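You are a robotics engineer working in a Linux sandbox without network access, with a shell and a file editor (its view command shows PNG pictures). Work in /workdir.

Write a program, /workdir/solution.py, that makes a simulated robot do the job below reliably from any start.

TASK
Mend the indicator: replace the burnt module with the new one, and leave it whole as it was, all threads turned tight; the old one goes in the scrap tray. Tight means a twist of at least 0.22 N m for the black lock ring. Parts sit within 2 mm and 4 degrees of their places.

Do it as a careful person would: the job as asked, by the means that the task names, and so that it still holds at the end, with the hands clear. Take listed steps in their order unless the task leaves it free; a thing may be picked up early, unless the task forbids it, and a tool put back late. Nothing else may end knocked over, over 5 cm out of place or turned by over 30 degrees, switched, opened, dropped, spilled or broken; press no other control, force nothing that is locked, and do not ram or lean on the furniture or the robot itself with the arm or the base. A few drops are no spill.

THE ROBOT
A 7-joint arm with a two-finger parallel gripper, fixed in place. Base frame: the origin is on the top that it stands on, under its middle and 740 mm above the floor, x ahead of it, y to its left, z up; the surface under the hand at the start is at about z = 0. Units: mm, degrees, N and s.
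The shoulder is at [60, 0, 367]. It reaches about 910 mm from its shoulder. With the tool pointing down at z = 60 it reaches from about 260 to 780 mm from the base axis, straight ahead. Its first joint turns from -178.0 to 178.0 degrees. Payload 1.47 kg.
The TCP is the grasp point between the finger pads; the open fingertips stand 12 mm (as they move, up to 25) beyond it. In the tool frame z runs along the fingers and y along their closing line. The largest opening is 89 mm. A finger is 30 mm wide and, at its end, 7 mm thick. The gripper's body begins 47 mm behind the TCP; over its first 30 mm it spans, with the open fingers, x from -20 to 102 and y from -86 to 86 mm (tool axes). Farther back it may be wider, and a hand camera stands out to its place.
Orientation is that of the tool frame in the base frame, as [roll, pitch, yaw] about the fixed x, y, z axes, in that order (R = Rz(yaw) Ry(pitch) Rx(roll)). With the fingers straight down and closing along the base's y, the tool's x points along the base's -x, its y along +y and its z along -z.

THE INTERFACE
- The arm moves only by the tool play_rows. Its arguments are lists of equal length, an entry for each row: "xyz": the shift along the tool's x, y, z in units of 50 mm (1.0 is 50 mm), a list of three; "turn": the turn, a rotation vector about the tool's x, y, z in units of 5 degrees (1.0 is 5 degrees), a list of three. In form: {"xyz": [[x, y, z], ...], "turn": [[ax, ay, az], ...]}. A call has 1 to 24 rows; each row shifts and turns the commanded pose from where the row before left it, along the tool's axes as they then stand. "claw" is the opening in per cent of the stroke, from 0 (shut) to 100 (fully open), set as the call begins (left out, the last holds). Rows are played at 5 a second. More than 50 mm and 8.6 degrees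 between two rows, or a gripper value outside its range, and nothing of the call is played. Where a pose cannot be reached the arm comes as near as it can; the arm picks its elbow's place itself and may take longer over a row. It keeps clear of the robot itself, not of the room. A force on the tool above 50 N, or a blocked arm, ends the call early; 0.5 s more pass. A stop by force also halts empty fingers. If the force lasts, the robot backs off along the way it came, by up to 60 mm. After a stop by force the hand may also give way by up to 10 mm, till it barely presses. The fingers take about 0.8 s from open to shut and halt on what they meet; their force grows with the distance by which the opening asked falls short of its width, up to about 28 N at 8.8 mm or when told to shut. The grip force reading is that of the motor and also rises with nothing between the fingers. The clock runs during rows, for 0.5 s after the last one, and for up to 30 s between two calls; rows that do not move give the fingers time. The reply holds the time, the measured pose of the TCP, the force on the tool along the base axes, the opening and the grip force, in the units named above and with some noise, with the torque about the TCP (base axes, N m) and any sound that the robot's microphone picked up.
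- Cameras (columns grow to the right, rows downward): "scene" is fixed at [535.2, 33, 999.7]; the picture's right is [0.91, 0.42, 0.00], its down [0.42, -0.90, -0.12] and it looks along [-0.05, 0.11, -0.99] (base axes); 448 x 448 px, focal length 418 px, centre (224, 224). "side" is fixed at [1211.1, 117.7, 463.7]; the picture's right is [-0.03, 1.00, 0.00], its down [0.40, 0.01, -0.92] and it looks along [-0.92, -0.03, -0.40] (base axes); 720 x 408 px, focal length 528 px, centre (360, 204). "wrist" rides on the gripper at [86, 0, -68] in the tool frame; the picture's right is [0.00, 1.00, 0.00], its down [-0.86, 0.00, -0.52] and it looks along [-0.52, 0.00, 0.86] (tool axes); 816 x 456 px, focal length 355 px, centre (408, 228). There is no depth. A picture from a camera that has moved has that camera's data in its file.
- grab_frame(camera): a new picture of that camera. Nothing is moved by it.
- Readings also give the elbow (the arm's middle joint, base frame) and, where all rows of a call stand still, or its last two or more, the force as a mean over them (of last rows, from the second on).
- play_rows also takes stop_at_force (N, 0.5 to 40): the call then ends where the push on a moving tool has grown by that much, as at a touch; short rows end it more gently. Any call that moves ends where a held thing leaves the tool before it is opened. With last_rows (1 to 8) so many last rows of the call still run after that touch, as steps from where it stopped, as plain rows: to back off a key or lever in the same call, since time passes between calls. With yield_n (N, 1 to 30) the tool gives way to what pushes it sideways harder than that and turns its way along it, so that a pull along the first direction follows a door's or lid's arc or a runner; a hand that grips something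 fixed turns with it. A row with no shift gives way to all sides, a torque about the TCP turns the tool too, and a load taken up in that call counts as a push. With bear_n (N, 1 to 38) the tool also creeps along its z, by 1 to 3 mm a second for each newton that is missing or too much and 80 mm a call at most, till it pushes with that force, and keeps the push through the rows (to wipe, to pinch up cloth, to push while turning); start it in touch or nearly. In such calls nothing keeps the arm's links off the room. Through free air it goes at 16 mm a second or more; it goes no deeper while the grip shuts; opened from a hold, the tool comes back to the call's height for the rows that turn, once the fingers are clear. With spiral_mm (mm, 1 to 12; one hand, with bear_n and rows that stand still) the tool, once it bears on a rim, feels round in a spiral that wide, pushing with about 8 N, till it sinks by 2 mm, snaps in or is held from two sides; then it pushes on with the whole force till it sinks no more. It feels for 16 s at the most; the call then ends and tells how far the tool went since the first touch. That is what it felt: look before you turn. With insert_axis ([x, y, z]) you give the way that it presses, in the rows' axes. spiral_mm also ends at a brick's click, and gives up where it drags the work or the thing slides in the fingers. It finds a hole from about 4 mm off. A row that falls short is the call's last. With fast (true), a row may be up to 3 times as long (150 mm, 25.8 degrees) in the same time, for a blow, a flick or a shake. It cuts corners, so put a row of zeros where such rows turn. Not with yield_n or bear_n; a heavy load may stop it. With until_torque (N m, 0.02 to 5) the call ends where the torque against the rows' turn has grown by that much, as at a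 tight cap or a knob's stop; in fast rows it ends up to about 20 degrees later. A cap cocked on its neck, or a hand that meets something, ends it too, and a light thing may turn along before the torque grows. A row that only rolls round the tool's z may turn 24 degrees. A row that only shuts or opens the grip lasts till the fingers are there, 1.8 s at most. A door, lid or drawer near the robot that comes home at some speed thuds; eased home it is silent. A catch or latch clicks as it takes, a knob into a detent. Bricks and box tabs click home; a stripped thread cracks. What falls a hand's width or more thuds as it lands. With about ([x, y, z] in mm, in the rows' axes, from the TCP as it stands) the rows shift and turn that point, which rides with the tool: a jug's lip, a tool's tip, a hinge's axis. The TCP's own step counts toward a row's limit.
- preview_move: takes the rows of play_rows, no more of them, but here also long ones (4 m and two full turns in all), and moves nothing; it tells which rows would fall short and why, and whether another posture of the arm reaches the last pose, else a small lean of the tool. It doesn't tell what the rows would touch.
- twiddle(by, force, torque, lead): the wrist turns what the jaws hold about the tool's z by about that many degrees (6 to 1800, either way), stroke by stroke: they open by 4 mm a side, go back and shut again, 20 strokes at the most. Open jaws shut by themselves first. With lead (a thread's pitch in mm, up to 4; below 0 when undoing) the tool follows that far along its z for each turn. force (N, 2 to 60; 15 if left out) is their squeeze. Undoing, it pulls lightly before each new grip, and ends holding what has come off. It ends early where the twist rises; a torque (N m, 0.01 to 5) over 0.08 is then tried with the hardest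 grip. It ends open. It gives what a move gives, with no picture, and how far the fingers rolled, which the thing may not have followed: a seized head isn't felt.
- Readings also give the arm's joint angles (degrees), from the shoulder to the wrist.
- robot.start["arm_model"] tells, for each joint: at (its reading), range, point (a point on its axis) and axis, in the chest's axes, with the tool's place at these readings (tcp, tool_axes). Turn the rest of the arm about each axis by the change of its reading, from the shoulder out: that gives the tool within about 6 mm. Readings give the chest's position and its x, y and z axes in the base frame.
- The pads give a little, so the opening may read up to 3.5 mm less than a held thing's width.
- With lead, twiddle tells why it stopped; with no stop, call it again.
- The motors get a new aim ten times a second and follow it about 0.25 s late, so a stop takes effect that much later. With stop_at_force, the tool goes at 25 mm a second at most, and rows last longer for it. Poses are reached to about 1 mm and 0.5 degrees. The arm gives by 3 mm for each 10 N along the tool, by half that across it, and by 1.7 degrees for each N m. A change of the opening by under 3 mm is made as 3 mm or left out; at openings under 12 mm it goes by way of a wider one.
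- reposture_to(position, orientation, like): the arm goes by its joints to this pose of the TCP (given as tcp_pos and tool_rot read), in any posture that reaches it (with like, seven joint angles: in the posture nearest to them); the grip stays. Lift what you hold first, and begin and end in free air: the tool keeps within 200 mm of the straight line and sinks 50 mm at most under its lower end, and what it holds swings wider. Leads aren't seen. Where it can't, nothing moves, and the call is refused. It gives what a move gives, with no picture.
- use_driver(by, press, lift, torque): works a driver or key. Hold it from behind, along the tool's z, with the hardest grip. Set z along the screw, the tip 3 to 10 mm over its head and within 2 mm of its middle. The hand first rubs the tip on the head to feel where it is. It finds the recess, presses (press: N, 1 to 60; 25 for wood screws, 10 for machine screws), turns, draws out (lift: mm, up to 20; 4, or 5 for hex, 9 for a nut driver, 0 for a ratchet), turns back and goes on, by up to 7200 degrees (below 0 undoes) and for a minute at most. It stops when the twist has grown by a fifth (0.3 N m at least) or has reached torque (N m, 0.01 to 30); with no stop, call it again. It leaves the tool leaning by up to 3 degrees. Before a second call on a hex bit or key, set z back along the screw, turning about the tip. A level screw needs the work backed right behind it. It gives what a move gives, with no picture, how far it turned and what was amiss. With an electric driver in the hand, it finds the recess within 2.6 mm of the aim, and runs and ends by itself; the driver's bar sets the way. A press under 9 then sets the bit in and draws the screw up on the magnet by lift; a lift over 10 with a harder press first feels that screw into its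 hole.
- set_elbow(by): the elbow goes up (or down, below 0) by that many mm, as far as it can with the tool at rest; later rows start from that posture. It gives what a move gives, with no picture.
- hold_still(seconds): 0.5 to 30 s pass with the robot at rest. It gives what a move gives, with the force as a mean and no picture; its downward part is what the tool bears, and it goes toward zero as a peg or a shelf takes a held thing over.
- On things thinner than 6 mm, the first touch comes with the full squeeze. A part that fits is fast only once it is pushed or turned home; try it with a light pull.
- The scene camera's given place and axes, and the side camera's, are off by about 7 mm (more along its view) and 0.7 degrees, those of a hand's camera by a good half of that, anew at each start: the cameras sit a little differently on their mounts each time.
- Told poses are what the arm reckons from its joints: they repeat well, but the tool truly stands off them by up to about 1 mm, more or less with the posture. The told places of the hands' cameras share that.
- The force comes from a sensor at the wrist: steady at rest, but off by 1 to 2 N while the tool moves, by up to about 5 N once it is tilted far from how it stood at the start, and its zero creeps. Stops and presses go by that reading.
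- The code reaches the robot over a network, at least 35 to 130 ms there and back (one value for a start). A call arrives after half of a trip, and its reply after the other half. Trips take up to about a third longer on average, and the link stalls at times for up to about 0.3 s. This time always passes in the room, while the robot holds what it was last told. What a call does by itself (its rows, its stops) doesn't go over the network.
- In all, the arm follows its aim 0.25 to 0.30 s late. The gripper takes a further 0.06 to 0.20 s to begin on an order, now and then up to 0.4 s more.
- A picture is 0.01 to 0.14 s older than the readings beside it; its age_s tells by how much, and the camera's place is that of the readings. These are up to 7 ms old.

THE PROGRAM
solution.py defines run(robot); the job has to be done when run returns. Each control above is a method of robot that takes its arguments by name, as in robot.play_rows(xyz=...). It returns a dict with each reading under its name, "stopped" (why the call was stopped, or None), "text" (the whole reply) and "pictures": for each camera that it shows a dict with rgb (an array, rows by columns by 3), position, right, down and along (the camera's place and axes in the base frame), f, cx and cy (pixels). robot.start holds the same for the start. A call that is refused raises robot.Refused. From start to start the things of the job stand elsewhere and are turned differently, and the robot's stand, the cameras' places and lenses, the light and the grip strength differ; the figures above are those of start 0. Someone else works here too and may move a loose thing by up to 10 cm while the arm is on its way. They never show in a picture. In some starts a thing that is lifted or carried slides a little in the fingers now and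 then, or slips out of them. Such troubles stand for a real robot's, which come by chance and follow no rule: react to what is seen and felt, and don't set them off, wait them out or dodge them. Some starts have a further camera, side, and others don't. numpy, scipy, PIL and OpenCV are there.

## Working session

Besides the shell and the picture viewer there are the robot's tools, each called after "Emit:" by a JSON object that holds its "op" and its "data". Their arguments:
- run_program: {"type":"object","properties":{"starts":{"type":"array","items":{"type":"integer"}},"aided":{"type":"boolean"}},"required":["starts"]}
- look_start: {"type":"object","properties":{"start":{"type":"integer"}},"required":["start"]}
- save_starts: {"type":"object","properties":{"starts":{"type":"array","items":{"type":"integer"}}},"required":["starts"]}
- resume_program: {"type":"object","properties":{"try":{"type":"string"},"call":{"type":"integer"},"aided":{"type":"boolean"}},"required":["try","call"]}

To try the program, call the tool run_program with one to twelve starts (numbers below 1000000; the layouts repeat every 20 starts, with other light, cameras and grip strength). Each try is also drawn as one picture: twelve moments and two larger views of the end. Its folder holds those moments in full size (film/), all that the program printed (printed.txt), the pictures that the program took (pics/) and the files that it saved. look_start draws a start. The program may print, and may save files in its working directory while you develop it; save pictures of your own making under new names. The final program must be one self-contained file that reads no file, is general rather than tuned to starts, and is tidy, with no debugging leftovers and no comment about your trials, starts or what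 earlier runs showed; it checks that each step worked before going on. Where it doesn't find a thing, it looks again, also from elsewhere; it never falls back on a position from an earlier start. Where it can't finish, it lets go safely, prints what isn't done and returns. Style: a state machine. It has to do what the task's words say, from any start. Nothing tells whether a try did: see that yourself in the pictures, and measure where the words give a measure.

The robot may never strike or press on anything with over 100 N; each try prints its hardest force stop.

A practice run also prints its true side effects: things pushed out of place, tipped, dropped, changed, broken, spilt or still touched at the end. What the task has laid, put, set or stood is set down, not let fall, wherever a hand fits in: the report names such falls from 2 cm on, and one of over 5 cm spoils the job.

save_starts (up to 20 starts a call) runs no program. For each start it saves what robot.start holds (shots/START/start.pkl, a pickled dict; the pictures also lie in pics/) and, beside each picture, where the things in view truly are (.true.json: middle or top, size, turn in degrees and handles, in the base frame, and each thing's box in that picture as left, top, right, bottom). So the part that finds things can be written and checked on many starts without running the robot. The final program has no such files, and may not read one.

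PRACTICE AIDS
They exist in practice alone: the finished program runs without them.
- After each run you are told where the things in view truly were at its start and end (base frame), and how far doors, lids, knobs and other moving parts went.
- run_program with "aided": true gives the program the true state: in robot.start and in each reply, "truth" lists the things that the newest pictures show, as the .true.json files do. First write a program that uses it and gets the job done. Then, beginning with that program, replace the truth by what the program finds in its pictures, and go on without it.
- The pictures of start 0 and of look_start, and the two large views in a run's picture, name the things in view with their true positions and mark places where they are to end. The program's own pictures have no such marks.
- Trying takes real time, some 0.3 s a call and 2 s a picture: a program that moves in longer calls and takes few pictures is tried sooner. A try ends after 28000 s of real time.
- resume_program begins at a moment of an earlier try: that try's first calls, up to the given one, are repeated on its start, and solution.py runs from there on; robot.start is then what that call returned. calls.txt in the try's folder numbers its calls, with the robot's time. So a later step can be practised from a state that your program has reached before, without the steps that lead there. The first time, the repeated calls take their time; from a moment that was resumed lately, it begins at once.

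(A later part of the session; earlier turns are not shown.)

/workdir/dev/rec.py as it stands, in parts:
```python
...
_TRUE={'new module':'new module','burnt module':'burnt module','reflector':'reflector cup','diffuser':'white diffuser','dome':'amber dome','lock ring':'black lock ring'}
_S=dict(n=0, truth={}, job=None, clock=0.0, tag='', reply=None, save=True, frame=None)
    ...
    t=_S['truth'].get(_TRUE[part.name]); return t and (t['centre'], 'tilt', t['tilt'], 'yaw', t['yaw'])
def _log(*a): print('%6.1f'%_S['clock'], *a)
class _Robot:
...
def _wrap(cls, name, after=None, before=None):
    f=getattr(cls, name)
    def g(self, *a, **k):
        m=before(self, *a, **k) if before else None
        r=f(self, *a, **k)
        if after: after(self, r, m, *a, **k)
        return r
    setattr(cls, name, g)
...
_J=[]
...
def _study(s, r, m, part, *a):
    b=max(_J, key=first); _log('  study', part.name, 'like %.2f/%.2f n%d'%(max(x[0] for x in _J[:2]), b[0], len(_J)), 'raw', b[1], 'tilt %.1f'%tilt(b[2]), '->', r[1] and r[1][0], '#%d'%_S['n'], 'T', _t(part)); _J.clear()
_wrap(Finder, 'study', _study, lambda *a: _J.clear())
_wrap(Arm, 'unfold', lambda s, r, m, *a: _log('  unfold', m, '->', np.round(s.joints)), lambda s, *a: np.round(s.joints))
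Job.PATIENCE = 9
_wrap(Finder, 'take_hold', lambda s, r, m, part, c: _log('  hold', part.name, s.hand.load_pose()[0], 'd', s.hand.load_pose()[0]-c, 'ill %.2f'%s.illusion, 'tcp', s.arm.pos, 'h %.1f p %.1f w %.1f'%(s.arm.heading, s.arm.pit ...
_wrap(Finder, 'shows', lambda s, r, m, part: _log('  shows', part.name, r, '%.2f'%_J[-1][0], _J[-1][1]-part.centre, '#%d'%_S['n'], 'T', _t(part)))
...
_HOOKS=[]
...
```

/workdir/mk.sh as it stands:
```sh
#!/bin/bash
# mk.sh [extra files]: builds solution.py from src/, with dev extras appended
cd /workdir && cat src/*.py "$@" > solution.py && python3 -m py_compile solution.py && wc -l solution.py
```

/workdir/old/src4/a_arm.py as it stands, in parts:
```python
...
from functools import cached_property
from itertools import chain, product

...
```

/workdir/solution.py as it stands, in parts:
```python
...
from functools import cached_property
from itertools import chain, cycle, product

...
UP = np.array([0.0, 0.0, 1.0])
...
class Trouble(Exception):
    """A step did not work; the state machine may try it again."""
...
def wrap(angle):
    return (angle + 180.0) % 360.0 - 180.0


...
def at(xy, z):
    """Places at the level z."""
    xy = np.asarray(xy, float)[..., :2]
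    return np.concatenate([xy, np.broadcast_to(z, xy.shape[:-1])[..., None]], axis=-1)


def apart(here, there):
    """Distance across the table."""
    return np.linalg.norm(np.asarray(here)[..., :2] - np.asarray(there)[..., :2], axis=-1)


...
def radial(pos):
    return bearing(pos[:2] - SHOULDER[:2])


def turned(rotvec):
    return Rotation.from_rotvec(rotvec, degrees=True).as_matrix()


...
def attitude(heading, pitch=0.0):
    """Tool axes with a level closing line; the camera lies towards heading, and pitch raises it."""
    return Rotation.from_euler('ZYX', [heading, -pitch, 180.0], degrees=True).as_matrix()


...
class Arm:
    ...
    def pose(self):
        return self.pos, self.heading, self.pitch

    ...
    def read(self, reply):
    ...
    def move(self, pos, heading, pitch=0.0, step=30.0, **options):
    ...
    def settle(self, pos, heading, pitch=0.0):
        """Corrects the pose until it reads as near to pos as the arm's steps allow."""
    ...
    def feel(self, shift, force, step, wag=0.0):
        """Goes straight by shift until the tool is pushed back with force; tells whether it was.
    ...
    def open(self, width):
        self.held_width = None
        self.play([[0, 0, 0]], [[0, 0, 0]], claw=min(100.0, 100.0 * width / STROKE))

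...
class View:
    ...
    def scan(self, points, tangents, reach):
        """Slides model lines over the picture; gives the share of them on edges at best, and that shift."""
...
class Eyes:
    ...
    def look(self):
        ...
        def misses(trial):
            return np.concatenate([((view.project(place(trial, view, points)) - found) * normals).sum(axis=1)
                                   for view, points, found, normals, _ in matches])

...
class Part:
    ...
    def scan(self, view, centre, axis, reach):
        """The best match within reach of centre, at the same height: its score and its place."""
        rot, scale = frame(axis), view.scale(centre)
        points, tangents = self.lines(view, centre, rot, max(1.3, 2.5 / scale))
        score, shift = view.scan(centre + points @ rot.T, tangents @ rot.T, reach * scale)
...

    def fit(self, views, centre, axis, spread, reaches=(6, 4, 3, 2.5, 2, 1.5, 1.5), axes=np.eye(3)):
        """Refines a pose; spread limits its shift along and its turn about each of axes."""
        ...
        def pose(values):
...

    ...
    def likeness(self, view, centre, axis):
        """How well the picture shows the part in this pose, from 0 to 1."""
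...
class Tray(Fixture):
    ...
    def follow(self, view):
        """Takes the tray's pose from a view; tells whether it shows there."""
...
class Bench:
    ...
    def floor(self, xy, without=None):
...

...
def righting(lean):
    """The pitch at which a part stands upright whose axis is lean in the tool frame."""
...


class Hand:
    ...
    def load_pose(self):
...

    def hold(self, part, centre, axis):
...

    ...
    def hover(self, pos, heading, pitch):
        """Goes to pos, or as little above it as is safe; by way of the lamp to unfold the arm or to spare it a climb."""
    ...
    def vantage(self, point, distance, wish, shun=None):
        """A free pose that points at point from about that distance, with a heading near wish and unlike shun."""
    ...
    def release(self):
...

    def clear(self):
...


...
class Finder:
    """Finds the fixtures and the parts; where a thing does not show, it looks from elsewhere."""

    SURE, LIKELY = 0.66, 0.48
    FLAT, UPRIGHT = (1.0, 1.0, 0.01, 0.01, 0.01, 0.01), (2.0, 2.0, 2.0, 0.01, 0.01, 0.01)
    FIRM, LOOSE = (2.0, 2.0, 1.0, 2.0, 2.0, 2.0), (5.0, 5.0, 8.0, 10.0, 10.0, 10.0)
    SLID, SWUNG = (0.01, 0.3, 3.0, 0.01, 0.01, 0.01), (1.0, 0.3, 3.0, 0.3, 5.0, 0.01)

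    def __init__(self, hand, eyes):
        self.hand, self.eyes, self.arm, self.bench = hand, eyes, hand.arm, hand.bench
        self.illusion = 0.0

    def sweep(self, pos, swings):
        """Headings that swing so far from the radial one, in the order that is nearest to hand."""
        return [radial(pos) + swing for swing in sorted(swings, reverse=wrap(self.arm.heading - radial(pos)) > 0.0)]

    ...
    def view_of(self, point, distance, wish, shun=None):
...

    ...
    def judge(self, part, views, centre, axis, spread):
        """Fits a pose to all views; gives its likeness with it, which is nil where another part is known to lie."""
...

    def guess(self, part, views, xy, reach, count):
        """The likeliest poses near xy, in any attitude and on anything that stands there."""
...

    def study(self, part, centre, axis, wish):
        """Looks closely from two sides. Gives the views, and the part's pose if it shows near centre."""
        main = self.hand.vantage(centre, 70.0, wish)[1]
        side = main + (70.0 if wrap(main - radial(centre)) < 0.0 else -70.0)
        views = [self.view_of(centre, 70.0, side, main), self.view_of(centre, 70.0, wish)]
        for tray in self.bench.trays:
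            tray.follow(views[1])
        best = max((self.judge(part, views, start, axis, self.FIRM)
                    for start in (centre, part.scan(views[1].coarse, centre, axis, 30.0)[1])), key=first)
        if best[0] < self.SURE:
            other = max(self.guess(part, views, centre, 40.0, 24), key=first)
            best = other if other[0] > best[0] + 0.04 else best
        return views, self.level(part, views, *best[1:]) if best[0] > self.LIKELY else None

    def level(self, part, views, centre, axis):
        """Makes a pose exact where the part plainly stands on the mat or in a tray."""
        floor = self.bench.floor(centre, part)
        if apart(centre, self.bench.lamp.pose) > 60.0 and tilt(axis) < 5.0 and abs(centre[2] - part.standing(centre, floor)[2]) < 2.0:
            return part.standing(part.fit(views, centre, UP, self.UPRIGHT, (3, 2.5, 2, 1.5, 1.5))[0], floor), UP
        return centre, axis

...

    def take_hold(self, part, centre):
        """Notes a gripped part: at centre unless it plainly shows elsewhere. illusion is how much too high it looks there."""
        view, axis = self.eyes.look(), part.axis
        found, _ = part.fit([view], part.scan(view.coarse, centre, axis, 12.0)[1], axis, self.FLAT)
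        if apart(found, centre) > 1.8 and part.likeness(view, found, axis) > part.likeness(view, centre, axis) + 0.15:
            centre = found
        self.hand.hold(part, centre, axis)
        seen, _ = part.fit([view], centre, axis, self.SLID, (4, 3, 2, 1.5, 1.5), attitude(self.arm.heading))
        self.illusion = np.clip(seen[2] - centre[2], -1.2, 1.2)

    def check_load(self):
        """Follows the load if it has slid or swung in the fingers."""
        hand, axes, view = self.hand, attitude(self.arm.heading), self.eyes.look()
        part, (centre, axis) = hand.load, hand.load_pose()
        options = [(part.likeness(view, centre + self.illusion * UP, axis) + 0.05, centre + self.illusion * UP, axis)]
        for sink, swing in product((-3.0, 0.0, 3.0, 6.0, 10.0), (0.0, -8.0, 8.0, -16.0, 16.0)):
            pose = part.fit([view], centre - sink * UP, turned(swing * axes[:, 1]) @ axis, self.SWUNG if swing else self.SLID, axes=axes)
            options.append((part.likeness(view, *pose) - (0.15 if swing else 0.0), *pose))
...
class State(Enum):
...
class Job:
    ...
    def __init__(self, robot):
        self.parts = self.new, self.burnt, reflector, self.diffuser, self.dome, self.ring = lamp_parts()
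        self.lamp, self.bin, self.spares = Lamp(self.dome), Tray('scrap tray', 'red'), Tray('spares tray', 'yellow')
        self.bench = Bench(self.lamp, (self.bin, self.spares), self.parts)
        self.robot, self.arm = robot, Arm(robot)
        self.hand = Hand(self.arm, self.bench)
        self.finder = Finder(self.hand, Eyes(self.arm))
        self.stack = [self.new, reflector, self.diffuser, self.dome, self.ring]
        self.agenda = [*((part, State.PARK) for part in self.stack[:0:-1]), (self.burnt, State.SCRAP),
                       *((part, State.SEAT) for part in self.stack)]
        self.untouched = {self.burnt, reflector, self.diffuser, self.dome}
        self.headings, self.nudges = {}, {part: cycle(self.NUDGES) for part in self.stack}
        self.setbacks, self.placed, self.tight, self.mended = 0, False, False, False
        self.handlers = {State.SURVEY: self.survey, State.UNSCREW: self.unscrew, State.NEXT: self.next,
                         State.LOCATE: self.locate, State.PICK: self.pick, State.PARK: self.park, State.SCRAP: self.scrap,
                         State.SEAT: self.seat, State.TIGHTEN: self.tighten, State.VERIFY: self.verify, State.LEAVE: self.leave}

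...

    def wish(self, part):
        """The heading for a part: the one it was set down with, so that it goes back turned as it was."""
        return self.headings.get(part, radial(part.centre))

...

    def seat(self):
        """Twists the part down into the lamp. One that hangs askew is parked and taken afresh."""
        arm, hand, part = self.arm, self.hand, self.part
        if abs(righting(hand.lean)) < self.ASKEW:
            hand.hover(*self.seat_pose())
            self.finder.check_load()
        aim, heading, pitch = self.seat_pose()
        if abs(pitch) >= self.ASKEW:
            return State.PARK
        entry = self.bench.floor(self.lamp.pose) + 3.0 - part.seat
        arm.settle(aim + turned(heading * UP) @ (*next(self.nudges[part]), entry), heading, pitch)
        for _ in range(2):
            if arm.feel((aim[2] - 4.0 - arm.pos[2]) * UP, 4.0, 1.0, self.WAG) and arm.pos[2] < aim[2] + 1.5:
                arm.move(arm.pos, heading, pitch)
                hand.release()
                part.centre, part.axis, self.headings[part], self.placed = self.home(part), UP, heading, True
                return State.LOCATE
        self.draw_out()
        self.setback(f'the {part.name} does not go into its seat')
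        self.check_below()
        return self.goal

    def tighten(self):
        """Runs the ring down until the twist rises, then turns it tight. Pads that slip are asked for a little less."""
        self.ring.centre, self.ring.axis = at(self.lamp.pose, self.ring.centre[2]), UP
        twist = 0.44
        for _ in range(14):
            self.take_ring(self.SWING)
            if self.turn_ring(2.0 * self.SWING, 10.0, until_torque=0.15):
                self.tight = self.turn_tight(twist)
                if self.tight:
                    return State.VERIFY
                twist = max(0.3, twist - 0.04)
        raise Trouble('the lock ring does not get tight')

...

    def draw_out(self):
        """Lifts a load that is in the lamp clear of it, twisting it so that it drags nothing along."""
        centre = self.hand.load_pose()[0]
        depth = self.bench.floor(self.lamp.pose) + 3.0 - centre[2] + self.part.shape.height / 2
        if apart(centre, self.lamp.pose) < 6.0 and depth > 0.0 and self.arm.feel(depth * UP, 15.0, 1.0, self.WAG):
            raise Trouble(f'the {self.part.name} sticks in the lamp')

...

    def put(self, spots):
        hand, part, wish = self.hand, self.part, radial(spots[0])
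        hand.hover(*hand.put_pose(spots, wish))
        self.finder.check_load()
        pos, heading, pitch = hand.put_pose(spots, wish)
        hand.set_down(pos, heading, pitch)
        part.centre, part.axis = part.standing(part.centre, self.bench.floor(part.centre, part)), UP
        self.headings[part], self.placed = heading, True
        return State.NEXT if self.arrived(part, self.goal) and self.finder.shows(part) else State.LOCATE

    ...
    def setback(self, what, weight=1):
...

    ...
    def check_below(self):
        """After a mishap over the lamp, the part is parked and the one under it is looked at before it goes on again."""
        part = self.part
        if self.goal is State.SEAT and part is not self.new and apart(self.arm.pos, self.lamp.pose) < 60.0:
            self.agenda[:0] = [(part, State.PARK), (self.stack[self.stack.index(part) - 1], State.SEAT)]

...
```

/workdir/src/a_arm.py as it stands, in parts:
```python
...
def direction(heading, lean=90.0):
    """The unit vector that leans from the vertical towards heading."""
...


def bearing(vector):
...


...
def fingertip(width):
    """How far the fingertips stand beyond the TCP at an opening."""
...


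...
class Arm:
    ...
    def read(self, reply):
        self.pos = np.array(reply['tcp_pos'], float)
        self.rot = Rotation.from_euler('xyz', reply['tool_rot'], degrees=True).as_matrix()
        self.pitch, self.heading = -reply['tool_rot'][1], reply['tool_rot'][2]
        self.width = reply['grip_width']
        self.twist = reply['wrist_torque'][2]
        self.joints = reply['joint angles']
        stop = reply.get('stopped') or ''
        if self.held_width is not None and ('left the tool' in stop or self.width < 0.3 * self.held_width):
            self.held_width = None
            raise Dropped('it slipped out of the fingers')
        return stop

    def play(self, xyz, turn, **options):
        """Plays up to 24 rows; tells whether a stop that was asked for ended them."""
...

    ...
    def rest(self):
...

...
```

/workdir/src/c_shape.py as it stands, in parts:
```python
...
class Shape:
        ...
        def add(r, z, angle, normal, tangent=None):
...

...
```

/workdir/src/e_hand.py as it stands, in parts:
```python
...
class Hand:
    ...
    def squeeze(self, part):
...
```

```bash
cd /workdir && cat > dev/ed.py <<'EOF'
def sub(path, old, new):
    s=open(path).read()
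    assert s.count(old)==1, (path, old, s.count(old))
    open(path,'w').write(s.replace(old,new))
def between(path, a, b, new):
    s=open(path).read(); i=s.index(a); j=len(s) if b is None else s.index(b, i)
    open(path,'w').write(s[:i]+new+s[j:])
A,B,C,D,E,F,G=('src/'+n+'.py' for n in 'a_arm b_view c_shape d_bench e_hand f_find g_job'.split())
EOF
python3 - <<'EOF'
exec(open('dev/ed.py').read())
sub(A,'chain, cycle, product','chain, product')
sub(G,'''        self.headings, self.nudges = {}, {part: cycle(self.NUDGES) for part in self.stack}
''','''        self.headings, self.misses = {}, dict.fromkeys(self.stack, 0)
''')
between(G,'    def seat(self):','    def tighten(self):','''    def seat(self):
        """Lowers the part into the lamp. One that is held askew is parked and taken afresh."""
        arm, hand, part = self.arm, self.hand, self.part
        if abs(righting(hand.lean)) > self.ASKEW:
            return State.PARK
        hand.hover(*self.seat_pose())
        self.finder.check_load()
        (aim, heading, pitch), misses = self.seat_pose(), self.misses[part]
        nudge = (*self.NUDGES[misses % len(self.NUDGES)], self.bench.floor(self.lamp.pose) + 3.0 - part.seat)
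        slack = min(1.5 + 0.5 * misses, 3.0) if part is self.new else 3.0
        arm.settle(aim + turned(heading * UP) @ nudge, heading, pitch)
        for _ in range(2):
            if self.ease(aim[2] - 7.0 - arm.pos[2], 4.0) and arm.pos[2] < aim[2] + slack:
                arm.move(arm.pos, heading, pitch)
                hand.release()
                part.centre, part.axis, self.headings[part], self.placed = self.home(part), UP, heading, True
                return State.LOCATE
        self.misses[part] += 1
        self.draw_out()
        self.setback(f'the {part.name} does not go into its seat')
        self.check_below()
        return self.goal

''')
between(G,'    def draw_out(self):','    def put(self, spots):','''    def ease(self, rise, force):
        """Moves the load up or down in the lamp till force stops it. It is wagged, but for the ring, which would bind."""
        return self.arm.feel(rise * UP, force, 1.0, 0.0 if self.part is self.ring else self.WAG)

    def draw_out(self):
        """Lifts a load that is in the lamp slowly clear of it, so that it drags nothing along."""
        centre = self.hand.load_pose()[0]
        depth = self.bench.floor(self.lamp.pose) + 3.0 - centre[2] + self.part.shape.height / 2
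        if apart(centre, self.lamp.pose) < 6.0 and depth > 0.0 and self.ease(depth, 15.0):
            raise Trouble(f'the {self.part.name} sticks in the lamp')

    def seat_pose(self):
        """The hand's pose at which its load stands upright in the lamp, midway between its axis and the part below."""
        part, heading, pitch = self.part, radial(self.lamp.pose), righting(self.hand.lean)
        home = self.home(part)
        if part is not self.new:
            home = (home + at(self.below(part).centre, home[2])) / 2
        return home - attitude(heading, pitch) @ self.hand.offset, heading, pitch

''')
sub(G,'''    def wish(self, part):''','''    def below(self, part):
        return self.stack[self.stack.index(part) - 1]

    def wish(self, part):''')
sub(G,'(self.stack[self.stack.index(part) - 1], State.SEAT)]','(self.below(part), State.SEAT)]')

sub(F,'''    SLID, SWUNG = (0.01, 0.3, 3.0, 0.01, 0.01, 0.01), (1.0, 0.3, 3.0, 0.3, 5.0, 0.01)
''','''    SLID = (0.01, 0.3, 3.0, 0.01, 0.01, 0.01)
''')
sub(F,'''        self.illusion = 0.0
''','')
between(F,'    def take_hold(self',None,'''    def take_hold(self, part, centre):
        """Notes a gripped part: at centre, unless it plainly shows elsewhere."""
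        view, axis = self.eyes.look(), part.axis
        found, _ = part.fit([view], part.scan(view.coarse, centre, axis, 12.0)[1], axis, self.FLAT)
        moved = apart(found, centre) > 1.8 and part.likeness(view, found, axis) > part.likeness(view, centre, axis) + 0.15
        self.hand.hold(part, found if moved else centre, axis)

    def check_load(self):
        """Follows the load if it has plainly slid along the fingers."""
        view, along = self.eyes.look(), self.arm.rot[:, 2]
        part, (centre, axis) = self.hand.load, self.hand.load_pose()
        found = max((part.fit([view], centre + slide * along, axis, self.SLID, axes=self.arm.rot)[0] for slide in (-6, -3, 3, 6, 10)),
                    key=lambda place: part.likeness(view, place, axis))
        slide = (found - centre) @ along
        if abs(slide) > 2.5 and part.likeness(view, found, axis) > part.likeness(view, centre, axis) + 0.15:
            self.hand.hold(part, centre + slide * along, axis)
''')
between(F,'    def study(self','    def level(self','''    def examine(self, part, centre, axis, wish):
        """Looks closely from two sides. Gives the views, and the best likeness near centre with its pose."""
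        main = self.hand.vantage(centre, 70.0, wish)[1]
        side = main + (70.0 if wrap(main - radial(centre)) < 0.0 else -70.0)
        views = [self.view_of(centre, 70.0, side, main), self.view_of(centre, 70.0, wish)]
        for tray in self.bench.trays:
            tray.follow(views[1])
        best = max((self.judge(part, views, start, axis, self.FIRM)
                    for start in (centre, part.scan(views[1].coarse, centre, axis, 30.0)[1])), key=first)
        if best[0] < self.SURE:
            other = max(self.guess(part, views, centre, 40.0, 24), key=first)
            best = other if other[0] > best[0] + 0.04 else best
        return views, best

    def study(self, part, centre, axis, wish):
        """Gives close views, and the part's pose if it shows near centre. A doubtful find is looked at a second time."""
        views, (score, *pose) = self.examine(part, centre, axis, wish)
        if self.DOUBTFUL < score < self.SURE:
            views, (score, *pose) = self.examine(part, *pose, wish)
        return views, self.level(part, views, *pose) if score > self.LIKELY else None

''')
sub(F,'SURE, LIKELY = 0.66, 0.48','SURE, LIKELY, DOUBTFUL = 0.64, 0.48, 0.4')

r='dev/rec.py'
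sub(r,"def _log(*a): print('%6.1f'%_S['clock'], *a)","""_LOG=open('log.txt','w')
def _log(*a): _print('%6.1f'%_S['clock'], *a, file=_LOG, flush=True)
_print=print
def print(*a): _log('!!', *a); _print('%.0f'%_S['clock'], *a)""")
sub(r," 'ill %.2f'%s.illusion,","")
sub(r,"Job.PATIENCE = 9\n","Job.PATIENCE = 14\n")
sub(r,"_wrap(Finder, 'study', _study, lambda *a: _J.clear())","_wrap(Finder, 'examine', _study, lambda *a: _J.clear())")
sub(r,"'->', r[1] and r[1][0],","'->', r[1][1],")
EOF
./mk.sh dev/rec.py; python3 -c "
import pyflakes" 2>&1; python3 -m pyflakes solution.py 2>&1 | head; du -sh runs; df -h /workdir | tail -1
```

```text
1534 solution.py
Traceback (most recent call last):
  File "<string>", line 2, in <module>
    import pyflakes
ModuleNotFoundError: No module named 'pyflakes'
python3.13: No module named pyflakes
2.4G	runs
/dev/vda        252G  3.8G   78G   5% /
```

Emit:
{"op": "run_program", "data": {"starts": [59,41,32,100,102,103,106,107,108,109,110,117], "aided": true}}

```text
start 59: the program ran to its end; ended at 769 s after 446 calls; force stops 0; side effects: none; picture: runs/025_start59/film.png
truly, at the start (base frame, mm): new module middle [503.0, -206.0, 11.0], turned -172.0 degrees; amber dome middle [350.0, -80.0, 65.0], turned 180.0 degrees; black lock ring middle [350.0, -80.0, 43.0], turned 180.0 degrees; scrap top [130.0, -170.0, 4.0], turned 180.0 degrees
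truly, at the end (base frame, mm): new module middle [350.0, -80.0, 51.0], turned -163.0 degrees; amber dome middle [350.0, -80.0, 65.0], turned 179.0 degrees; black lock ring middle [350.0, -80.0, 43.0], turned 155.0 degrees; burnt module middle [150.0, -169.0, 11.0], turned -177.0 degrees; scrap top [130.0, -170.0, 4.0], turned 180.0 degrees; spares tray middle [503.0, -206.0, 10.0], turned -172.0 degrees; scrap tray middle [130.0, -170.0, 10.0], turned 180.0 degrees; leaflet middle [238.0, -423.0, 133.0], turned -177.0 degrees
769 the indicator is mended

start 41: the program ran to its end; ended at 674 s after 426 calls; force stops 0; side effects: none; picture: runs/025_start41/film.png
truly, at the start (base frame, mm): new module middle [191.0, -401.0, 11.0], turned 5.0 degrees; amber dome middle [400.0, -370.0, 65.0], turned 0.0 degrees; black lock ring middle [400.0, -370.0, 43.0], turned 0.0 degrees; scrap top [620.0, -280.0, 4.0], turned 0.0 degrees; leaflet middle [402.0, -104.0, 133.0], turned 1.0 degrees; spares tray middle [191.0, -401.0, 10.0], turned 5.0 degrees; scrap tray middle [620.0, -280.0, 10.0], turned 0.0 degrees
truly, at the end (base frame, mm): new module middle [400.0, -370.0, 51.0], turned 29.0 degrees; amber dome middle [400.0, -371.0, 65.0], turned 0.0 degrees; black lock ring middle [400.0, -370.0, 43.0], turned -24.0 degrees; burnt module middle [621.0, -280.0, 11.0], turned 22.0 degrees; scrap top [620.0, -280.0, 4.0], turned 0.0 degrees; leaflet middle [402.0, -104.0, 133.0], turned 1.0 degrees; spares tray middle [191.0, -401.0, 10.0], turned 5.0 degrees; scrap tray middle [620.0, -280.0, 10.0], turned 0.0 degrees
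674 the indicator is mended

start 32: the program ran to its end; ended at 341 s after 200 calls; force stops 0; side effects: none; picture: runs/025_start32/film.png
truly, at the start (base frame, mm): new module middle [471.0, 158.0, 11.0], turned -61.0 degrees; amber dome middle [516.0, -120.0, 65.0], turned -45.0 degrees; black lock ring middle [516.0, -120.0, 43.0], turned -45.0 degrees; scrap top [735.0, -212.0, 4.0], turned -45.0 degrees; spares tray middle [471.0, 158.0, 10.0], turned -61.0 degrees; leaflet middle [789.0, 1.0, 133.0], turned -37.0 degrees; scrap tray middle [735.0, -212.0, 10.0], turned -45.0 degrees
truly, at the end (base frame, mm): new module middle [471.0, 158.0, 11.0], turned -61.0 degrees; reflector cup middle [597.0, -229.0, 12.0], turned -40.0 degrees; white diffuser middle [597.0, -229.0, 26.0], turned -55.0 degrees; amber dome middle [521.0, -280.0, 21.0], turned -62.0 degrees; black lock ring middle [423.0, -203.0, 8.0], turned 95.0 degrees; burnt module middle [516.0, -120.0, 51.0], turned -45.0 degrees; scrap top [735.0, -212.0, 4.0], turned -45.0 degrees; leaflet middle [789.0, 1.0, 133.0], turned -37.0 degrees; scrap tray middle [735.0, -212.0, 10.0], turned -45.0 degrees; spares tray middle [471.0, 158.0, 10.0], turned -61.0 degrees
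146 park: it slipped out of the fingers
235 park: it does not land where it should
242 park: it does not land where it should
249 park: it does not land where it should
256 park: it does not land where it should
263 park: it does not land where it should
270 park: it does not land where it should
277 park: it does not land where it should
284 park: it does not land where it should
291 park: it does not land where it should
298 park: it does not land where it should
305 park: it does not land where it should
312 park: it does not land where it should
319 park: it does not land where it should
326 park: it does not land where it should
340 not done: park the diffuser
340 not done: park the reflector
340 not done: scrap the burnt module
340 not done: seat the new module
340 not done: seat the reflector
340 not done: seat the diffuser
340 not done: seat the dome
340 not done: seat the lock ring
340 not done: the lock ring is not seen to be home and tight

start 100: the program ran to its end; ended at 672 s after 450 calls; force stops 0; side effects: none; picture: runs/025_start100/film.png
truly, at the start (base frame, mm): new module middle [682.0, 67.0, 11.0], turned -154.0 degrees; amber dome middle [450.0, 70.0, 65.0], turned 180.0 degrees; black lock ring middle [450.0, 70.0, 43.0], turned 180.0 degrees; scrap top [230.0, -20.0, 4.0], turned 180.0 degrees; leaflet middle [405.0, -258.0, 133.0], turned 172.0 degrees; scrap tray middle [230.0, -20.0, 10.0], turned 180.0 degrees; spares tray middle [682.0, 67.0, 10.0], turned -154.0 degrees
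truly, at the end (base frame, mm): new module middle [451.0, 70.0, 51.0], turned -150.0 degrees; amber dome middle [451.0, 70.0, 65.0], turned 179.0 degrees; black lock ring middle [450.0, 70.0, 43.0], turned 157.0 degrees; burnt module middle [251.0, -19.0, 11.0], turned 162.0 degrees; scrap top [230.0, -20.0, 4.0], turned 180.0 degrees; spares tray middle [682.0, 67.0, 10.0], turned -154.0 degrees; scrap tray middle [230.0, -20.0, 10.0], turned 180.0 degrees; leaflet middle [405.0, -258.0, 133.0], turned 172.0 degrees
435 the dome does not go into its seat
672 the indicator is mended

start 102: the program ran to its end; ended at 803 s after 513 calls; force stops 0; side effects: none; picture: runs/025_start102/film.png
truly, at the start (base frame, mm): new module middle [678.0, -21.0, 11.0], turned -158.0 degrees; amber dome middle [450.0, -30.0, 65.0], turned 180.0 degrees; black lock ring middle [450.0, -30.0, 43.0], turned 180.0 degrees; scrap top [230.0, -120.0, 4.0], turned 180.0 degrees
truly, at the end (base frame, mm): new module middle [451.0, -30.0, 51.0], turned -160.0 degrees; amber dome middle [450.0, -30.0, 65.0], turned -179.0 degrees; black lock ring middle [450.0, -30.0, 43.0], turned 154.0 degrees; burnt module middle [233.0, -122.0, 11.0], turned -179.0 degrees; scrap top [230.0, -120.0, 4.0], turned 180.0 degrees; spares tray middle [678.0, -21.0, 10.0], turned -158.0 degrees; scrap tray middle [230.0, -120.0, 10.0], turned 180.0 degrees; leaflet middle [327.0, -358.0, 133.0], turned -175.0 degrees
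533 the lock ring does not go into its seat
599 the lock ring does not go into its seat
803 the indicator is mended

start 103: the program ran to its end; ended at 657 s after 412 calls; force stops 0; side effects: none; picture: runs/025_start103/film.png
truly, at the start (base frame, mm): new module middle [732.0, 13.0, 11.0], turned -179.0 degrees; amber dome middle [550.0, 70.0, 65.0], turned 180.0 degrees; black lock ring middle [550.0, 70.0, 43.0], turned 180.0 degrees; scrap top [330.0, -20.0, 4.0], turned 180.0 degrees; scrap tray middle [330.0, -20.0, 10.0], turned 180.0 degrees; leaflet middle [441.0, -255.0, 133.0], turned -175.0 degrees; spares tray middle [732.0, 13.0, 10.0], turned -179.0 degrees
truly, at the end (base frame, mm): new module middle [551.0, 70.0, 51.0], turned -172.0 degrees; amber dome middle [550.0, 70.0, 65.0], turned -165.0 degrees; black lock ring middle [550.0, 70.0, 43.0], turned 153.0 degrees; burnt module middle [332.0, -23.0, 11.0], turned 167.0 degrees; scrap top [330.0, -20.0, 4.0], turned 180.0 degrees; spares tray middle [732.0, 13.0, 10.0], turned -179.0 degrees; scrap tray middle [330.0, -20.0, 10.0], turned 180.0 degrees; leaflet middle [441.0, -255.0, 133.0], turned -175.0 degrees
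657 the indicator is mended

start 106: the program ran to its end; ended at 636 s after 414 calls; force stops 0; side effects: none; picture: runs/025_start106/film.png
truly, at the start (base frame, mm): new module middle [732.0, 0.0, 11.0], turned 162.0 degrees; amber dome middle [550.0, 120.0, 65.0], turned 180.0 degrees; black lock ring middle [550.0, 120.0, 43.0], turned 180.0 degrees; scrap top [330.0, 30.0, 4.0], turned 180.0 degrees; scrap tray middle [330.0, 30.0, 10.0], turned 180.0 degrees; leaflet middle [483.0, -216.0, 133.0], turned 175.0 degrees
truly, at the end (base frame, mm): new module middle [551.0, 120.0, 51.0], turned -179.0 degrees; amber dome middle [549.0, 120.0, 65.0], turned -171.0 degrees; black lock ring middle [550.0, 120.0, 43.0], turned 151.0 degrees; burnt module middle [329.0, 30.0, 11.0], turned 172.0 degrees; scrap top [330.0, 30.0, 4.0], turned 180.0 degrees; spares tray middle [732.0, 0.0, 10.0], turned 162.0 degrees; scrap tray middle [330.0, 30.0, 10.0], turned 180.0 degrees; leaflet middle [483.0, -216.0, 133.0], turned 175.0 degrees
234 park: it slipped out of the fingers
636 the indicator is mended

start 107: the program ran to its end; ended at 632 s after 415 calls; force stops 0; side effects: none; picture: runs/025_start107/film.png
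truly, at the start (base frame, mm): new module middle [692.0, 61.0, 11.0], turned -172.0 degrees; amber dome middle [500.0, 120.0, 65.0], turned 180.0 degrees; black lock ring middle [500.0, 120.0, 43.0], turned 180.0 degrees; scrap tray middle [280.0, 30.0, 10.0], turned 180.0 degrees; leaflet middle [487.0, -167.0, 133.0], turned -174.0 degrees
truly, at the end (base frame, mm): amber dome middle [501.0, 119.0, 65.0], turned 180.0 degrees; black lock ring middle [500.0, 120.0, 43.0], turned 156.0 degrees; burnt module middle [302.0, 31.0, 11.0], turned 173.0 degrees; scrap top [280.0, 30.0, 4.0], turned 180.0 degrees; spares tray middle [692.0, 61.0, 10.0], turned -172.0 degrees; leaflet middle [487.0, -167.0, 133.0], turned -174.0 degrees; scrap tray middle [280.0, 30.0, 10.0], turned 180.0 degrees
632 the indicator is mended

start 108: the program ran to its end; ended at 609 s after 398 calls; force stops 0; side effects: none; picture: runs/025_start108/film.png
truly, at the start (base frame, mm): new module middle [594.0, 9.0, 11.0], turned 150.0 degrees; amber dome middle [450.0, 70.0, 65.0], turned 180.0 degrees; black lock ring middle [450.0, 70.0, 43.0], turned 180.0 degrees; scrap top [230.0, -20.0, 4.0], turned 180.0 degrees; spares tray middle [594.0, 9.0, 10.0], turned 150.0 degrees; scrap tray middle [230.0, -20.0, 10.0], turned 180.0 degrees
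truly, at the end (base frame, mm): new module middle [451.0, 70.0, 51.0], turned 158.0 degrees; amber dome middle [450.0, 69.0, 65.0], turned 179.0 degrees; black lock ring middle [450.0, 70.0, 43.0], turned 154.0 degrees; burnt module middle [254.0, -21.0, 11.0], turned 163.0 degrees; scrap top [230.0, -20.0, 4.0], turned 180.0 degrees; spares tray middle [594.0, 9.0, 10.0], turned 150.0 degrees; scrap tray middle [230.0, -20.0, 10.0], turned 180.0 degrees; leaflet middle [475.0, -248.0, 133.0], turned -172.0 degrees
609 the indicator is mended

start 109: the program ran to its end; ended at 640 s after 428 calls; force stops 0; side effects: none; picture: runs/025_start109/film.png
truly, at the start (base frame, mm): new module middle [323.0, 640.0, 11.0], turned -112.0 degrees; amber dome middle [280.0, 450.0, 65.0], turned -90.0 degrees; black lock ring middle [280.0, 450.0, 43.0], turned -90.0 degrees; scrap top [370.0, 230.0, 4.0], turned -90.0 degrees; scrap tray middle [370.0, 230.0, 10.0], turned -90.0 degrees; leaflet middle [558.0, 441.0, 133.0], turned -90.0 degrees; spares tray middle [323.0, 640.0, 10.0], turned -112.0 degrees
truly, at the end (base frame, mm): new module middle [280.0, 450.0, 51.0], turned -116.0 degrees; amber dome middle [280.0, 450.0, 65.0], turned -89.0 degrees; black lock ring middle [280.0, 450.0, 43.0], turned -114.0 degrees; burnt module middle [371.0, 207.0, 11.0], turned -57.0 degrees; scrap top [370.0, 230.0, 4.0], turned -90.0 degrees; spares tray middle [323.0, 640.0, 10.0], turned -112.0 degrees; leaflet middle [558.0, 441.0, 133.0], turned -90.0 degrees; scrap tray middle [370.0, 230.0, 10.0], turned -90.0 degrees
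640 the indicator is mended

start 110: the program ran to its end; ended at 628 s after 405 calls; force stops 0; side effects: none; picture: runs/025_start110/film.png
truly, at the start (base frame, mm): new module middle [652.0, -40.0, 11.0], turned 169.0 degrees; amber dome middle [500.0, 20.0, 65.0], turned 180.0 degrees; black lock ring middle [500.0, 20.0, 43.0], turned 180.0 degrees; scrap tray middle [280.0, -70.0, 10.0], turned 180.0 degrees; spares tray middle [652.0, -40.0, 10.0], turned 169.0 degrees
truly, at the end (base frame, mm): new module middle [500.0, 19.0, 51.0], turned 175.0 degrees; amber dome middle [500.0, 20.0, 65.0], turned -179.0 degrees; black lock ring middle [500.0, 20.0, 43.0], turned 157.0 degrees; burnt module middle [282.0, -72.0, 11.0], turned 159.0 degrees; scrap top [280.0, -70.0, 4.0], turned 180.0 degrees; spares tray middle [652.0, -40.0, 10.0], turned 169.0 degrees; scrap tray middle [280.0, -70.0, 10.0], turned 180.0 degrees; leaflet middle [579.0, -278.0, 133.0], turned 178.0 degrees
628 the indicator is mended

start 117: the program ran to its end; ended at 621 s after 396 calls; force stops 0; side effects: none; picture: runs/025_start117/film.png
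truly, at the start (base frame, mm): new module middle [547.0, -84.0, 11.0], turned -178.0 degrees; amber dome middle [400.0, 20.0, 65.0], turned 180.0 degrees; black lock ring middle [400.0, 20.0, 43.0], turned 180.0 degrees; scrap top [180.0, -70.0, 4.0], turned 180.0 degrees; spares tray middle [547.0, -84.0, 10.0], turned -178.0 degrees
truly, at the end (base frame, mm): new module middle [401.0, 20.0, 51.0], turned 150.0 degrees; amber dome middle [401.0, 20.0, 65.0], turned 180.0 degrees; black lock ring middle [400.0, 20.0, 43.0], turned 158.0 degrees; burnt module middle [203.0, -70.0, 11.0], turned 173.0 degrees; scrap top [180.0, -70.0, 4.0], turned 180.0 degrees; spares tray middle [547.0, -84.0, 10.0], turned -178.0 degrees; leaflet middle [333.0, -274.0, 133.0], turned -177.0 degrees; scrap tray middle [180.0, -70.0, 10.0], turned 180.0 degrees
621 the indicator is mended
```

```bash
cd /workdir/runs; grep -A16 "PICK diffuser" 025_start32/log.txt | cut -c1-200 | head -30; echo ====; grep -A12 "SEAT lockring" 025_start102/log.txt | cut -c1-200 | grep -v turn; echo ====; grep -B8 -A8 "SEAT dome" 025_start100/log.txt | cut -c1-200; echo; grep "study new module" 025_start107/log.txt
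```

```text
 213.5 PICK diffuser q [-25.  36.  -6. 112.   7.  32.  -5.]
 220.5   feel -20.7 False [ 516.4 -120.2   91. ] p 0.1 [-0.3, 0.4, -0.8] 
 224.0   hold diffuser [ 516.17 -120.     69.85] d [0. 0. 0.] tcp [ 516.3 -120.    89.7] h -14.9 p 0.1 w 35.2 #19 T ([516.0, -120.0, 70.0], 'tilt', 0, 'yaw', -47.0)
 226.9   feel 9.0 False [ 516.6 -119.9   98.7] p 0.1 [-0.2, 0.4, -0.5] foot 71.0 off [0.33 0.13]
 226.9 PARK diffuser q [-15.  24.   0. 128.  -1.  28. -14.]
 232.3   load [ 600.12 -229.86   62.95] moved [0. 0. 0.] lean 0.1>0.1 w 35.2 #20 T ([600.0, -230.0, 63.0], 'tilt', 0, 'yaw', -37.0)
 235.3   feel -48.1 True [ 599.4 -229.7   51.6] p 0.2 [-0.3, 0.2, -0.7] foot 23.9
 235.3 !! park: it does not land where it should
 235.3 PARK diffuser q [-22.  46.  -1.  98.   2.  35. -19.]
 239.5   load [ 599.84 -230.17   62.95] moved [0. 0. 0.] lean 0.1>0.1 w 35.2 #21 T ([600.0, -230.0, 63.0], 'tilt', 1, 'yaw', -55.0)
 242.5   feel -48.1 True [ 600.4 -230.5   51.4] p -0.0 [-0.3, -0.1, -0.7] foot 23.7
 242.5 !! park: it does not land where it should
 242.5 PARK diffuser q [-19.  47.  -5.  98.   6.  36.  -4.]
 246.4   load [ 599.74 -230.27   62.75] moved [0. 0. 0.] lean 0.1>0.1 w 35.2 #22 T ([600.0, -230.0, 63.0], 'tilt', 4, 'yaw', -55.0)
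 249.4   feel -47.9 True [ 600.4 -230.1   49.5] p -0.0 [-0.3, -0.1, -0.7] foot 21.8
 249.4 !! park: it does not land where it should
 249.4 PARK diffuser q [-19.  47.  -5.  98.   6.  36.  -4.]
====
 513.9 SEAT lockring q [ 15.  30.  -0. 140.   2.  10.  -2.]
 519.2   load [450.35 -29.7  106.8 ] moved [0. 0. 0.] lean -0.0>-0.0 w 57.7 #54 T ([451.0, -30.0, 107.0], 'tilt', 0, 'yaw', -19.0)
 525.9   feel -56.4 True [451.8 -29.6  92.3] p -0.1 [0.1, -0.2, -0.1] foot 67.8 off [0.81 0.86]
 527.4   feel -34.8 True [451.8 -29.4  91.9] p -0.0 [0.6, -0.2, -0.7] foot 67.4 off [0.82 1.06]
 532.6   feel 22.7 False [451.3 -29.8 114.5] p -0.1 [0.3, -0.2, -0.6] foot 90.0 off [0.33 0.62]
 532.6 !! the lock ring does not go into its seat
 532.6 PARK lockring q [  6.  11. -10. 145.   6.  24.  -4.]
 538.1   load [459.54 100.19  63.5 ] moved [0. 0. 0.] lean -0.0>-0.0 w 57.4 #55 T ([460.0, 100.0, 64.0], 'tilt', 6, 'yaw', -37.0)
 541.6   feel -48.4 False [460.5  99.5  31.7] p 0.2 [0.0, -0.2, -0.8] foot 7.2
 543.6   feel -14.0 True [460.3  99.7  26.3] p 0.2 [0.0, 0.0, -0.9] foot 1.8
 547.5   shows lock ring True 0.81 [ 0.21  0.28 -0.  ] #56 T ([460.0, 100.0, 8.0], 'tilt', 0, 'yaw', -36.0)
 547.5 LOCATE dome q [ 20.  21.  -5. 140.   6.  19.  32.]
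 558.8   study dome like 0.95/0.95 n2 raw [451.09 -29.38  65.48] tilt 0.5 -> [451.09 -29.38  65.48] #58 T ([451.0, -29.0, 65.0], 'tilt', 0, 'yaw', 180.0)
--
 578.3 SEAT lockring q [ 20.  31.  -4. 138.  12.  11.  28.]
 583.6   load [450.68 -30.14 108.1 ] moved [0. 0. 0.] lean 0.0>0.0 w 57.4 #62 T ([451.0, -30.0, 108.0], 'tilt', 0, 'yaw', -18.0)
 591.8   feel -56.6 True [451.  -29.6  89.4] p 0.1 [0.1, -0.3, -0.8] foot 65.0 off [0.78 0.71]
 592.9   feel -32.0 True [451.3 -29.6  89.5] p 0.1 [-0.2, -0.3, 0.0] foot 65.1 off [1.08 0.74]
 599.2   feel 25.0 False [450.4 -29.6 114.7] p 0.1 [0.3, -0.6, -0.9] foot 90.3 off [0.18 0.66]
 599.2 !! the lock ring does not go into its seat
 599.2 PARK lockring q [ 10.  11. -13. 145.   6.  24.  -4.]
 604.6   load [460.01  99.15  58.76] moved [ 0.   -0.    4.04] lean 0.0>-0.0 w 57.4 #63 T ([461.0, 99.0, 63.0], 'tilt', 9, 'yaw', -35.0)
 610.0   feel -47.8 False [460.1 100.3  35.3] p -0.1 [-0.1, -0.3, -0.4] foot 6.9
 612.5   feel -14.0 True [459.9 100.3  28.5] p -0.1 [0.0, -0.4, -0.1] foot 0.1
 616.2   shows lock ring True 0.81 [-0.82  0.74 -0.  ] #64 T ([459.0, 101.0, 8.0], 'tilt', 0, 'yaw', -35.0)
 616.2 LOCATE dome q [ 22.  21.  -7. 140.   8.  19.  30.]
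 627.4   study dome like 0.95/0.95 n2 raw [451.24 -29.22  65.66] tilt 0.6 -> [451.24 -29.22  65.66] #66 T ([451.0, -29.0, 65.0], 'tilt', 0, 'yaw', 180.0)
--
 648.9 SEAT lockring q [ 22.  31.  -6. 138.  14.  11.  26.]
 654.2   load [451.18 -30.5  106.7 ] moved [0. 0. 0.] lean 0.2>0.2 w 57.4 #70 T ([451.0, -30.0, 107.0], 'tilt', 0, 'yaw', -17.0)
 669.9   feel -57.1 True [450.4 -30.   64.4] p 0.1 [-2.9, -0.1, 0.8] foot 40.0 off [-0.23  0.24]
 673.6 LOCATE lockring q [ 15.  11. -18. 146.   8.  23.  -6.]
 682.6   study lock ring like 0.80/0.80 n2 raw [450.32 -30.07  48.4 ] tilt 2.6 -> [450.32 -30.07  48.4 ] #72 T ([450.0, -30.0, 48.0], 'tilt', 0, 'yaw', -16.0)
 682.6 TIGHTEN  q [ 13.  11. -16. 145.   8.  25.  -6.]
 690.5   feel -51.6 False [450.6 -30.8  65.1] p -0.0 [0.0, -0.2, -0.7] 
====
 390.0   feel -15.9 True [451.1  69.7  90. ] p -0.4 [-0.1, -1.0, 0.3] foot 62.0 off [ 1.14 -0.28]
 393.4 LOCATE diffuser q [ 12.  12.  -2. 144.   1.  24.  -0.]
 402.6   study diffuser like 0.78/0.78 n2 raw [450.46  69.53  69.84] tilt 0.5 -> [450.46  69.53  69.84] #44 T ([451.0, 70.0, 70.0], 'tilt', 0, 'yaw', 180.0)
 402.6 LOCATE dome q [ 14.   7.  -4. 144.   0.  28.   0.]
 412.7   study dome like 0.94/0.94 n2 raw [449.7  199.43  21.65] tilt 1.3 -> [449.7  199.43  21.65] #46 T ([450.0, 200.0, 21.0], 'tilt', 0, 'yaw', -164.0)
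 412.7 PICK dome q [ 27.  21.  -0. 135.   1.  24.  -1.]
 417.7   feel -36.5 False [449.8 199.2  40.6] p -0.0 [0.5, -0.7, 0.1] 
 421.6   hold dome [449.67 199.25  21.5 ] d [ 0.  0. -0.] tcp [449.7 199.3  38.1] h 27.3 p -0.0 w 41.2 #47 T ([450.0, 199.0, 21.0], 'tilt', 0, 'yaw', -164.0)
 421.6 SEAT dome q [ 29.  30.  -2. 134.   3.  16.  -2.]
 426.5   load [449.77  69.82 110.9 ] moved [0. 0. 0.] lean -0.0>-0.0 w 41.2 #48 T ([450.0, 70.0, 111.0], 'tilt', 0, 'yaw', 179.0)
 430.7   feel -43.9 True [450.9  69.3 108.4] p -0.2 [0.3, -0.8, -0.2] foot 70.3 off [ 0.68 -0.49]
 432.0   feel -33.3 True [451.9  69.6 108.4] p -0.0 [0.1, -0.6, 0.0] foot 70.3 off [ 1.6  -0.92]
 434.8   feel 10.5 False [451.8  69.8 119.5] p -0.1 [0.3, -0.5, -0.4] foot 81.4 off [ 1.49 -0.93]
 434.8 !! the dome does not go into its seat
 434.8 PARK dome q [ 13.  11.  -3. 144.   2.  25. -32.]
 440.0   load [450.18 199.89  77.2 ] moved [0. 0. 0.] lean -0.0>-0.0 w 41.2 #49 T ([450.0, 200.0, 77.0], 'tilt', 0, 'yaw', -164.0)
 443.4   feel -48.7 False [450.8 199.7  45.7] p 0.1 [0.5, -0.7, 0.1] foot 7.6
--
 449.4   shows dome True 0.95 [-0.28 -0.23 -0.  ] #50 T ([451.0, 200.0, 21.0], 'tilt', 0, 'yaw', -164.0)
 449.4 LOCATE diffuser q [ 26.  24.   1. 135.  -1.  21.   1.]
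 460.1   study diffuser like 0.78/0.78 n2 raw [450.8   69.25  70.07] tilt 0.6 -> [450.8   69.25  70.07] #52 T ([451.0, 70.0, 70.0], 'tilt', 0, 'yaw', -175.0)
 460.1 LOCATE dome q [ 21.   7. -10. 144.   2.  29.  -1.]
 469.5   study dome like 0.95/0.95 n2 raw [451.28 199.66  22.04] tilt 0.7 -> [451.28 199.66  22.04] #54 T ([451.0, 200.0, 21.0], 'tilt', 0, 'yaw', -164.0)
 469.5 PICK dome q [ 25.  21.   2. 135.  -2.  24.   1.]
 474.5   feel -36.1 False [450.2 198.6  39.4] p -0.0 [0.0, -0.5, 0.2] 
 482.1   hold dome [451.17 199.74  21.5 ] d [0. 0. 0.] tcp [450.8 199.5  38.2] h 27.5 p -0.0 w 41.2 #55 T ([451.0, 200.0, 21.0], 'tilt', 0, 'yaw', -164.0)
 482.1 SEAT dome q [ 25.  30.   2. 134.  -3.  16.   1.]
 487.2   load [450.49  69.45 111.6 ] moved [0. 0. 0.] lean -0.0>-0.0 w 41.2 #56 T ([451.0, 69.0, 112.0], 'tilt', 0, 'yaw', 179.0)
 497.5   feel -44.1 True [450.3  69.3  82.3] p 0.1 [0.3, -0.5, 0.8] foot 44.1 off [ 0.8  -0.15]
 501.2 LOCATE dome q [ 15.  11.  -5. 145.   2.  25.  -2.]
 510.2   study dome like 0.94/0.94 n2 raw [450.77  69.54  65.56] tilt 0.4 -> [450.77  69.54  65.56] #58 T ([451.0, 70.0, 65.0], 'tilt', 0, 'yaw', 178.0)
 510.2 LOCATE lockring q [ 16.   8.  -6. 144.   2.  28.  -2.]
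 520.0   study lock ring like 0.80/0.80 n2 raw [459.89 -59.42   8.5 ] tilt 0.6 -> [459.89 -59.42   8.5 ] #60 T ([460.0, -59.0, 8.0], 'tilt', 0, 'yaw', -38.0)
 520.0 PICK lockring q [ 12.  21. -18. 142.  19.  19. -14.]
 525.3   feel -47.9 False [460.5 -60.1  25.7] p -0.2 [-0.1, -0.5, 0.2] 

 299.5   study new module like 0.84/0.84 n2 raw [691.83  61.43  10.92] tilt 2.1 -> [691.83  61.43  10.92] #28 T ([692.0, 61.0, 11.0], 'tilt', 0, 'yaw', -172.0)
 329.5   study new module like 0.93/0.93 n2 raw [500.84 119.87  51.28] tilt 3.6 -> [500.84 119.87  51.28] #32 T ([501.0, 120.0, 51.0], 'tilt', 0, 'yaw', -162.0)
```

```bash
cd /workdir && python3 - <<'EOF'
exec(open('dev/ed.py').read())
sub(A,"""        self.twist = reply['wrist_torque'][2]
""","""        self.force, self.twist = np.array(reply['ft_force'], float), reply['wrist_torque'][2]
""")
EOF
cat > dev/x_fit.py <<'EOF'

def _tz(name):
    t=_S['truth'].get(name); return t and (t['centre'], t['tilt'])
def _step(arm, shift, still=3):
    arm.play([(arm.rot.T@shift/50).tolist()]+[[0,0,0]]*still, [[0,0,0]]*(still+1))
def _hook(j):
    park=j.handlers[State.PARK]; done=set()
    def exp():
        arm, hand, part=j.arm, j.hand, j.part
        if part is j.stack[1]:
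            j.agenda=[]; return State.END
        if part in done: return park()
        done.add(part); _S['save']=False
        below=j.below(part); rng=np.random.default_rng(int(abs(j.lamp.pose[0]*1000))+len(done))
        top=j.bench.floor(j.lamp.pose)+3.0-part.seat
        for trial in range(12):
            heading=radial(j.lamp.pose); home=j.home(part)
            a=rng.uniform(0,360); r=[1.2,1.6,2.0][trial%3]*(0.7 if part is j.diffuser else 1)
            aim=home-attitude(heading)@hand.offset
            if abs(wrap(arm.heading-heading))>10: arm.move(aim+(top+3)*UP, heading)
            arm.settle(aim+r*direction(a)+top*UP, heading)
            arm.rest(); zero=arm.force
            hist=[]
            for k in range(6):
                arm.feel((aim[2]-7-arm.pos[2])*UP, 4.0, 1.0)
                h=arm.pos[2]-aim[2]; off=(arm.pos-aim)[:2]
                if h<2.5: break
                _step(arm, -1.5*UP); f=arm.force-zero
                lat=np.hypot(*f[:2])
                hist.append('h%.1f off%.1f f%.1f/%.1f ang%d'%(h, np.hypot(*off), lat, f[2], wrap(bearing(f)-bearing(-off))))
                _step(arm, 2.5*UP+(at(f,0)/lat*1.0 if lat>0.5 else 0), 1)
            _log('TRIAL', part.name, 'r %.1f'%r, 'ok' if h<2.5 else 'JAM', len(hist), 'end off %.1f'%np.hypot(*off), hist)
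            if h<2.5:
                arm.open(2*part.shape.radius+14)
                pos=home+(fingertip(part.width)-part.bite)*UP
                arm.move(pos+2*UP, heading); arm.settle(pos, heading); arm.rest(); zero=arm.force
                hand.squeeze(part); hand.hold(part, home-((home-arm.pos)@arm.rot[:,1])*arm.rot[:,1], UP)
                arm.rest(); f=arm.force-zero
            mode=7.5*(trial%2) if part is not j.ring else 0.0
            arm.feel((aim[2]+top-arm.pos[2])*UP, 15.0, 1.0, mode)
            arm.move(at(arm.pos, aim[2]+top+14), heading, step=15.0)
            j.finder.check_load()
            t=_tz(_TRUE[below.name]); ok=t is not None and abs(t[0][2]-j.home(below)[2])<2
            _log('LIFT', part.name, 'wag' if mode else 'plain', 'stays' if ok else 'DRAG', 'grip force', f, t)
            if not ok:
                j.agenda=[]; return State.END
        return park()
    j.handlers[State.PARK]=exp
_HOOKS.append(_hook)
EOF
./mk.sh dev/rec.py dev/x_fit.py
```

```text
1583 solution.py
```

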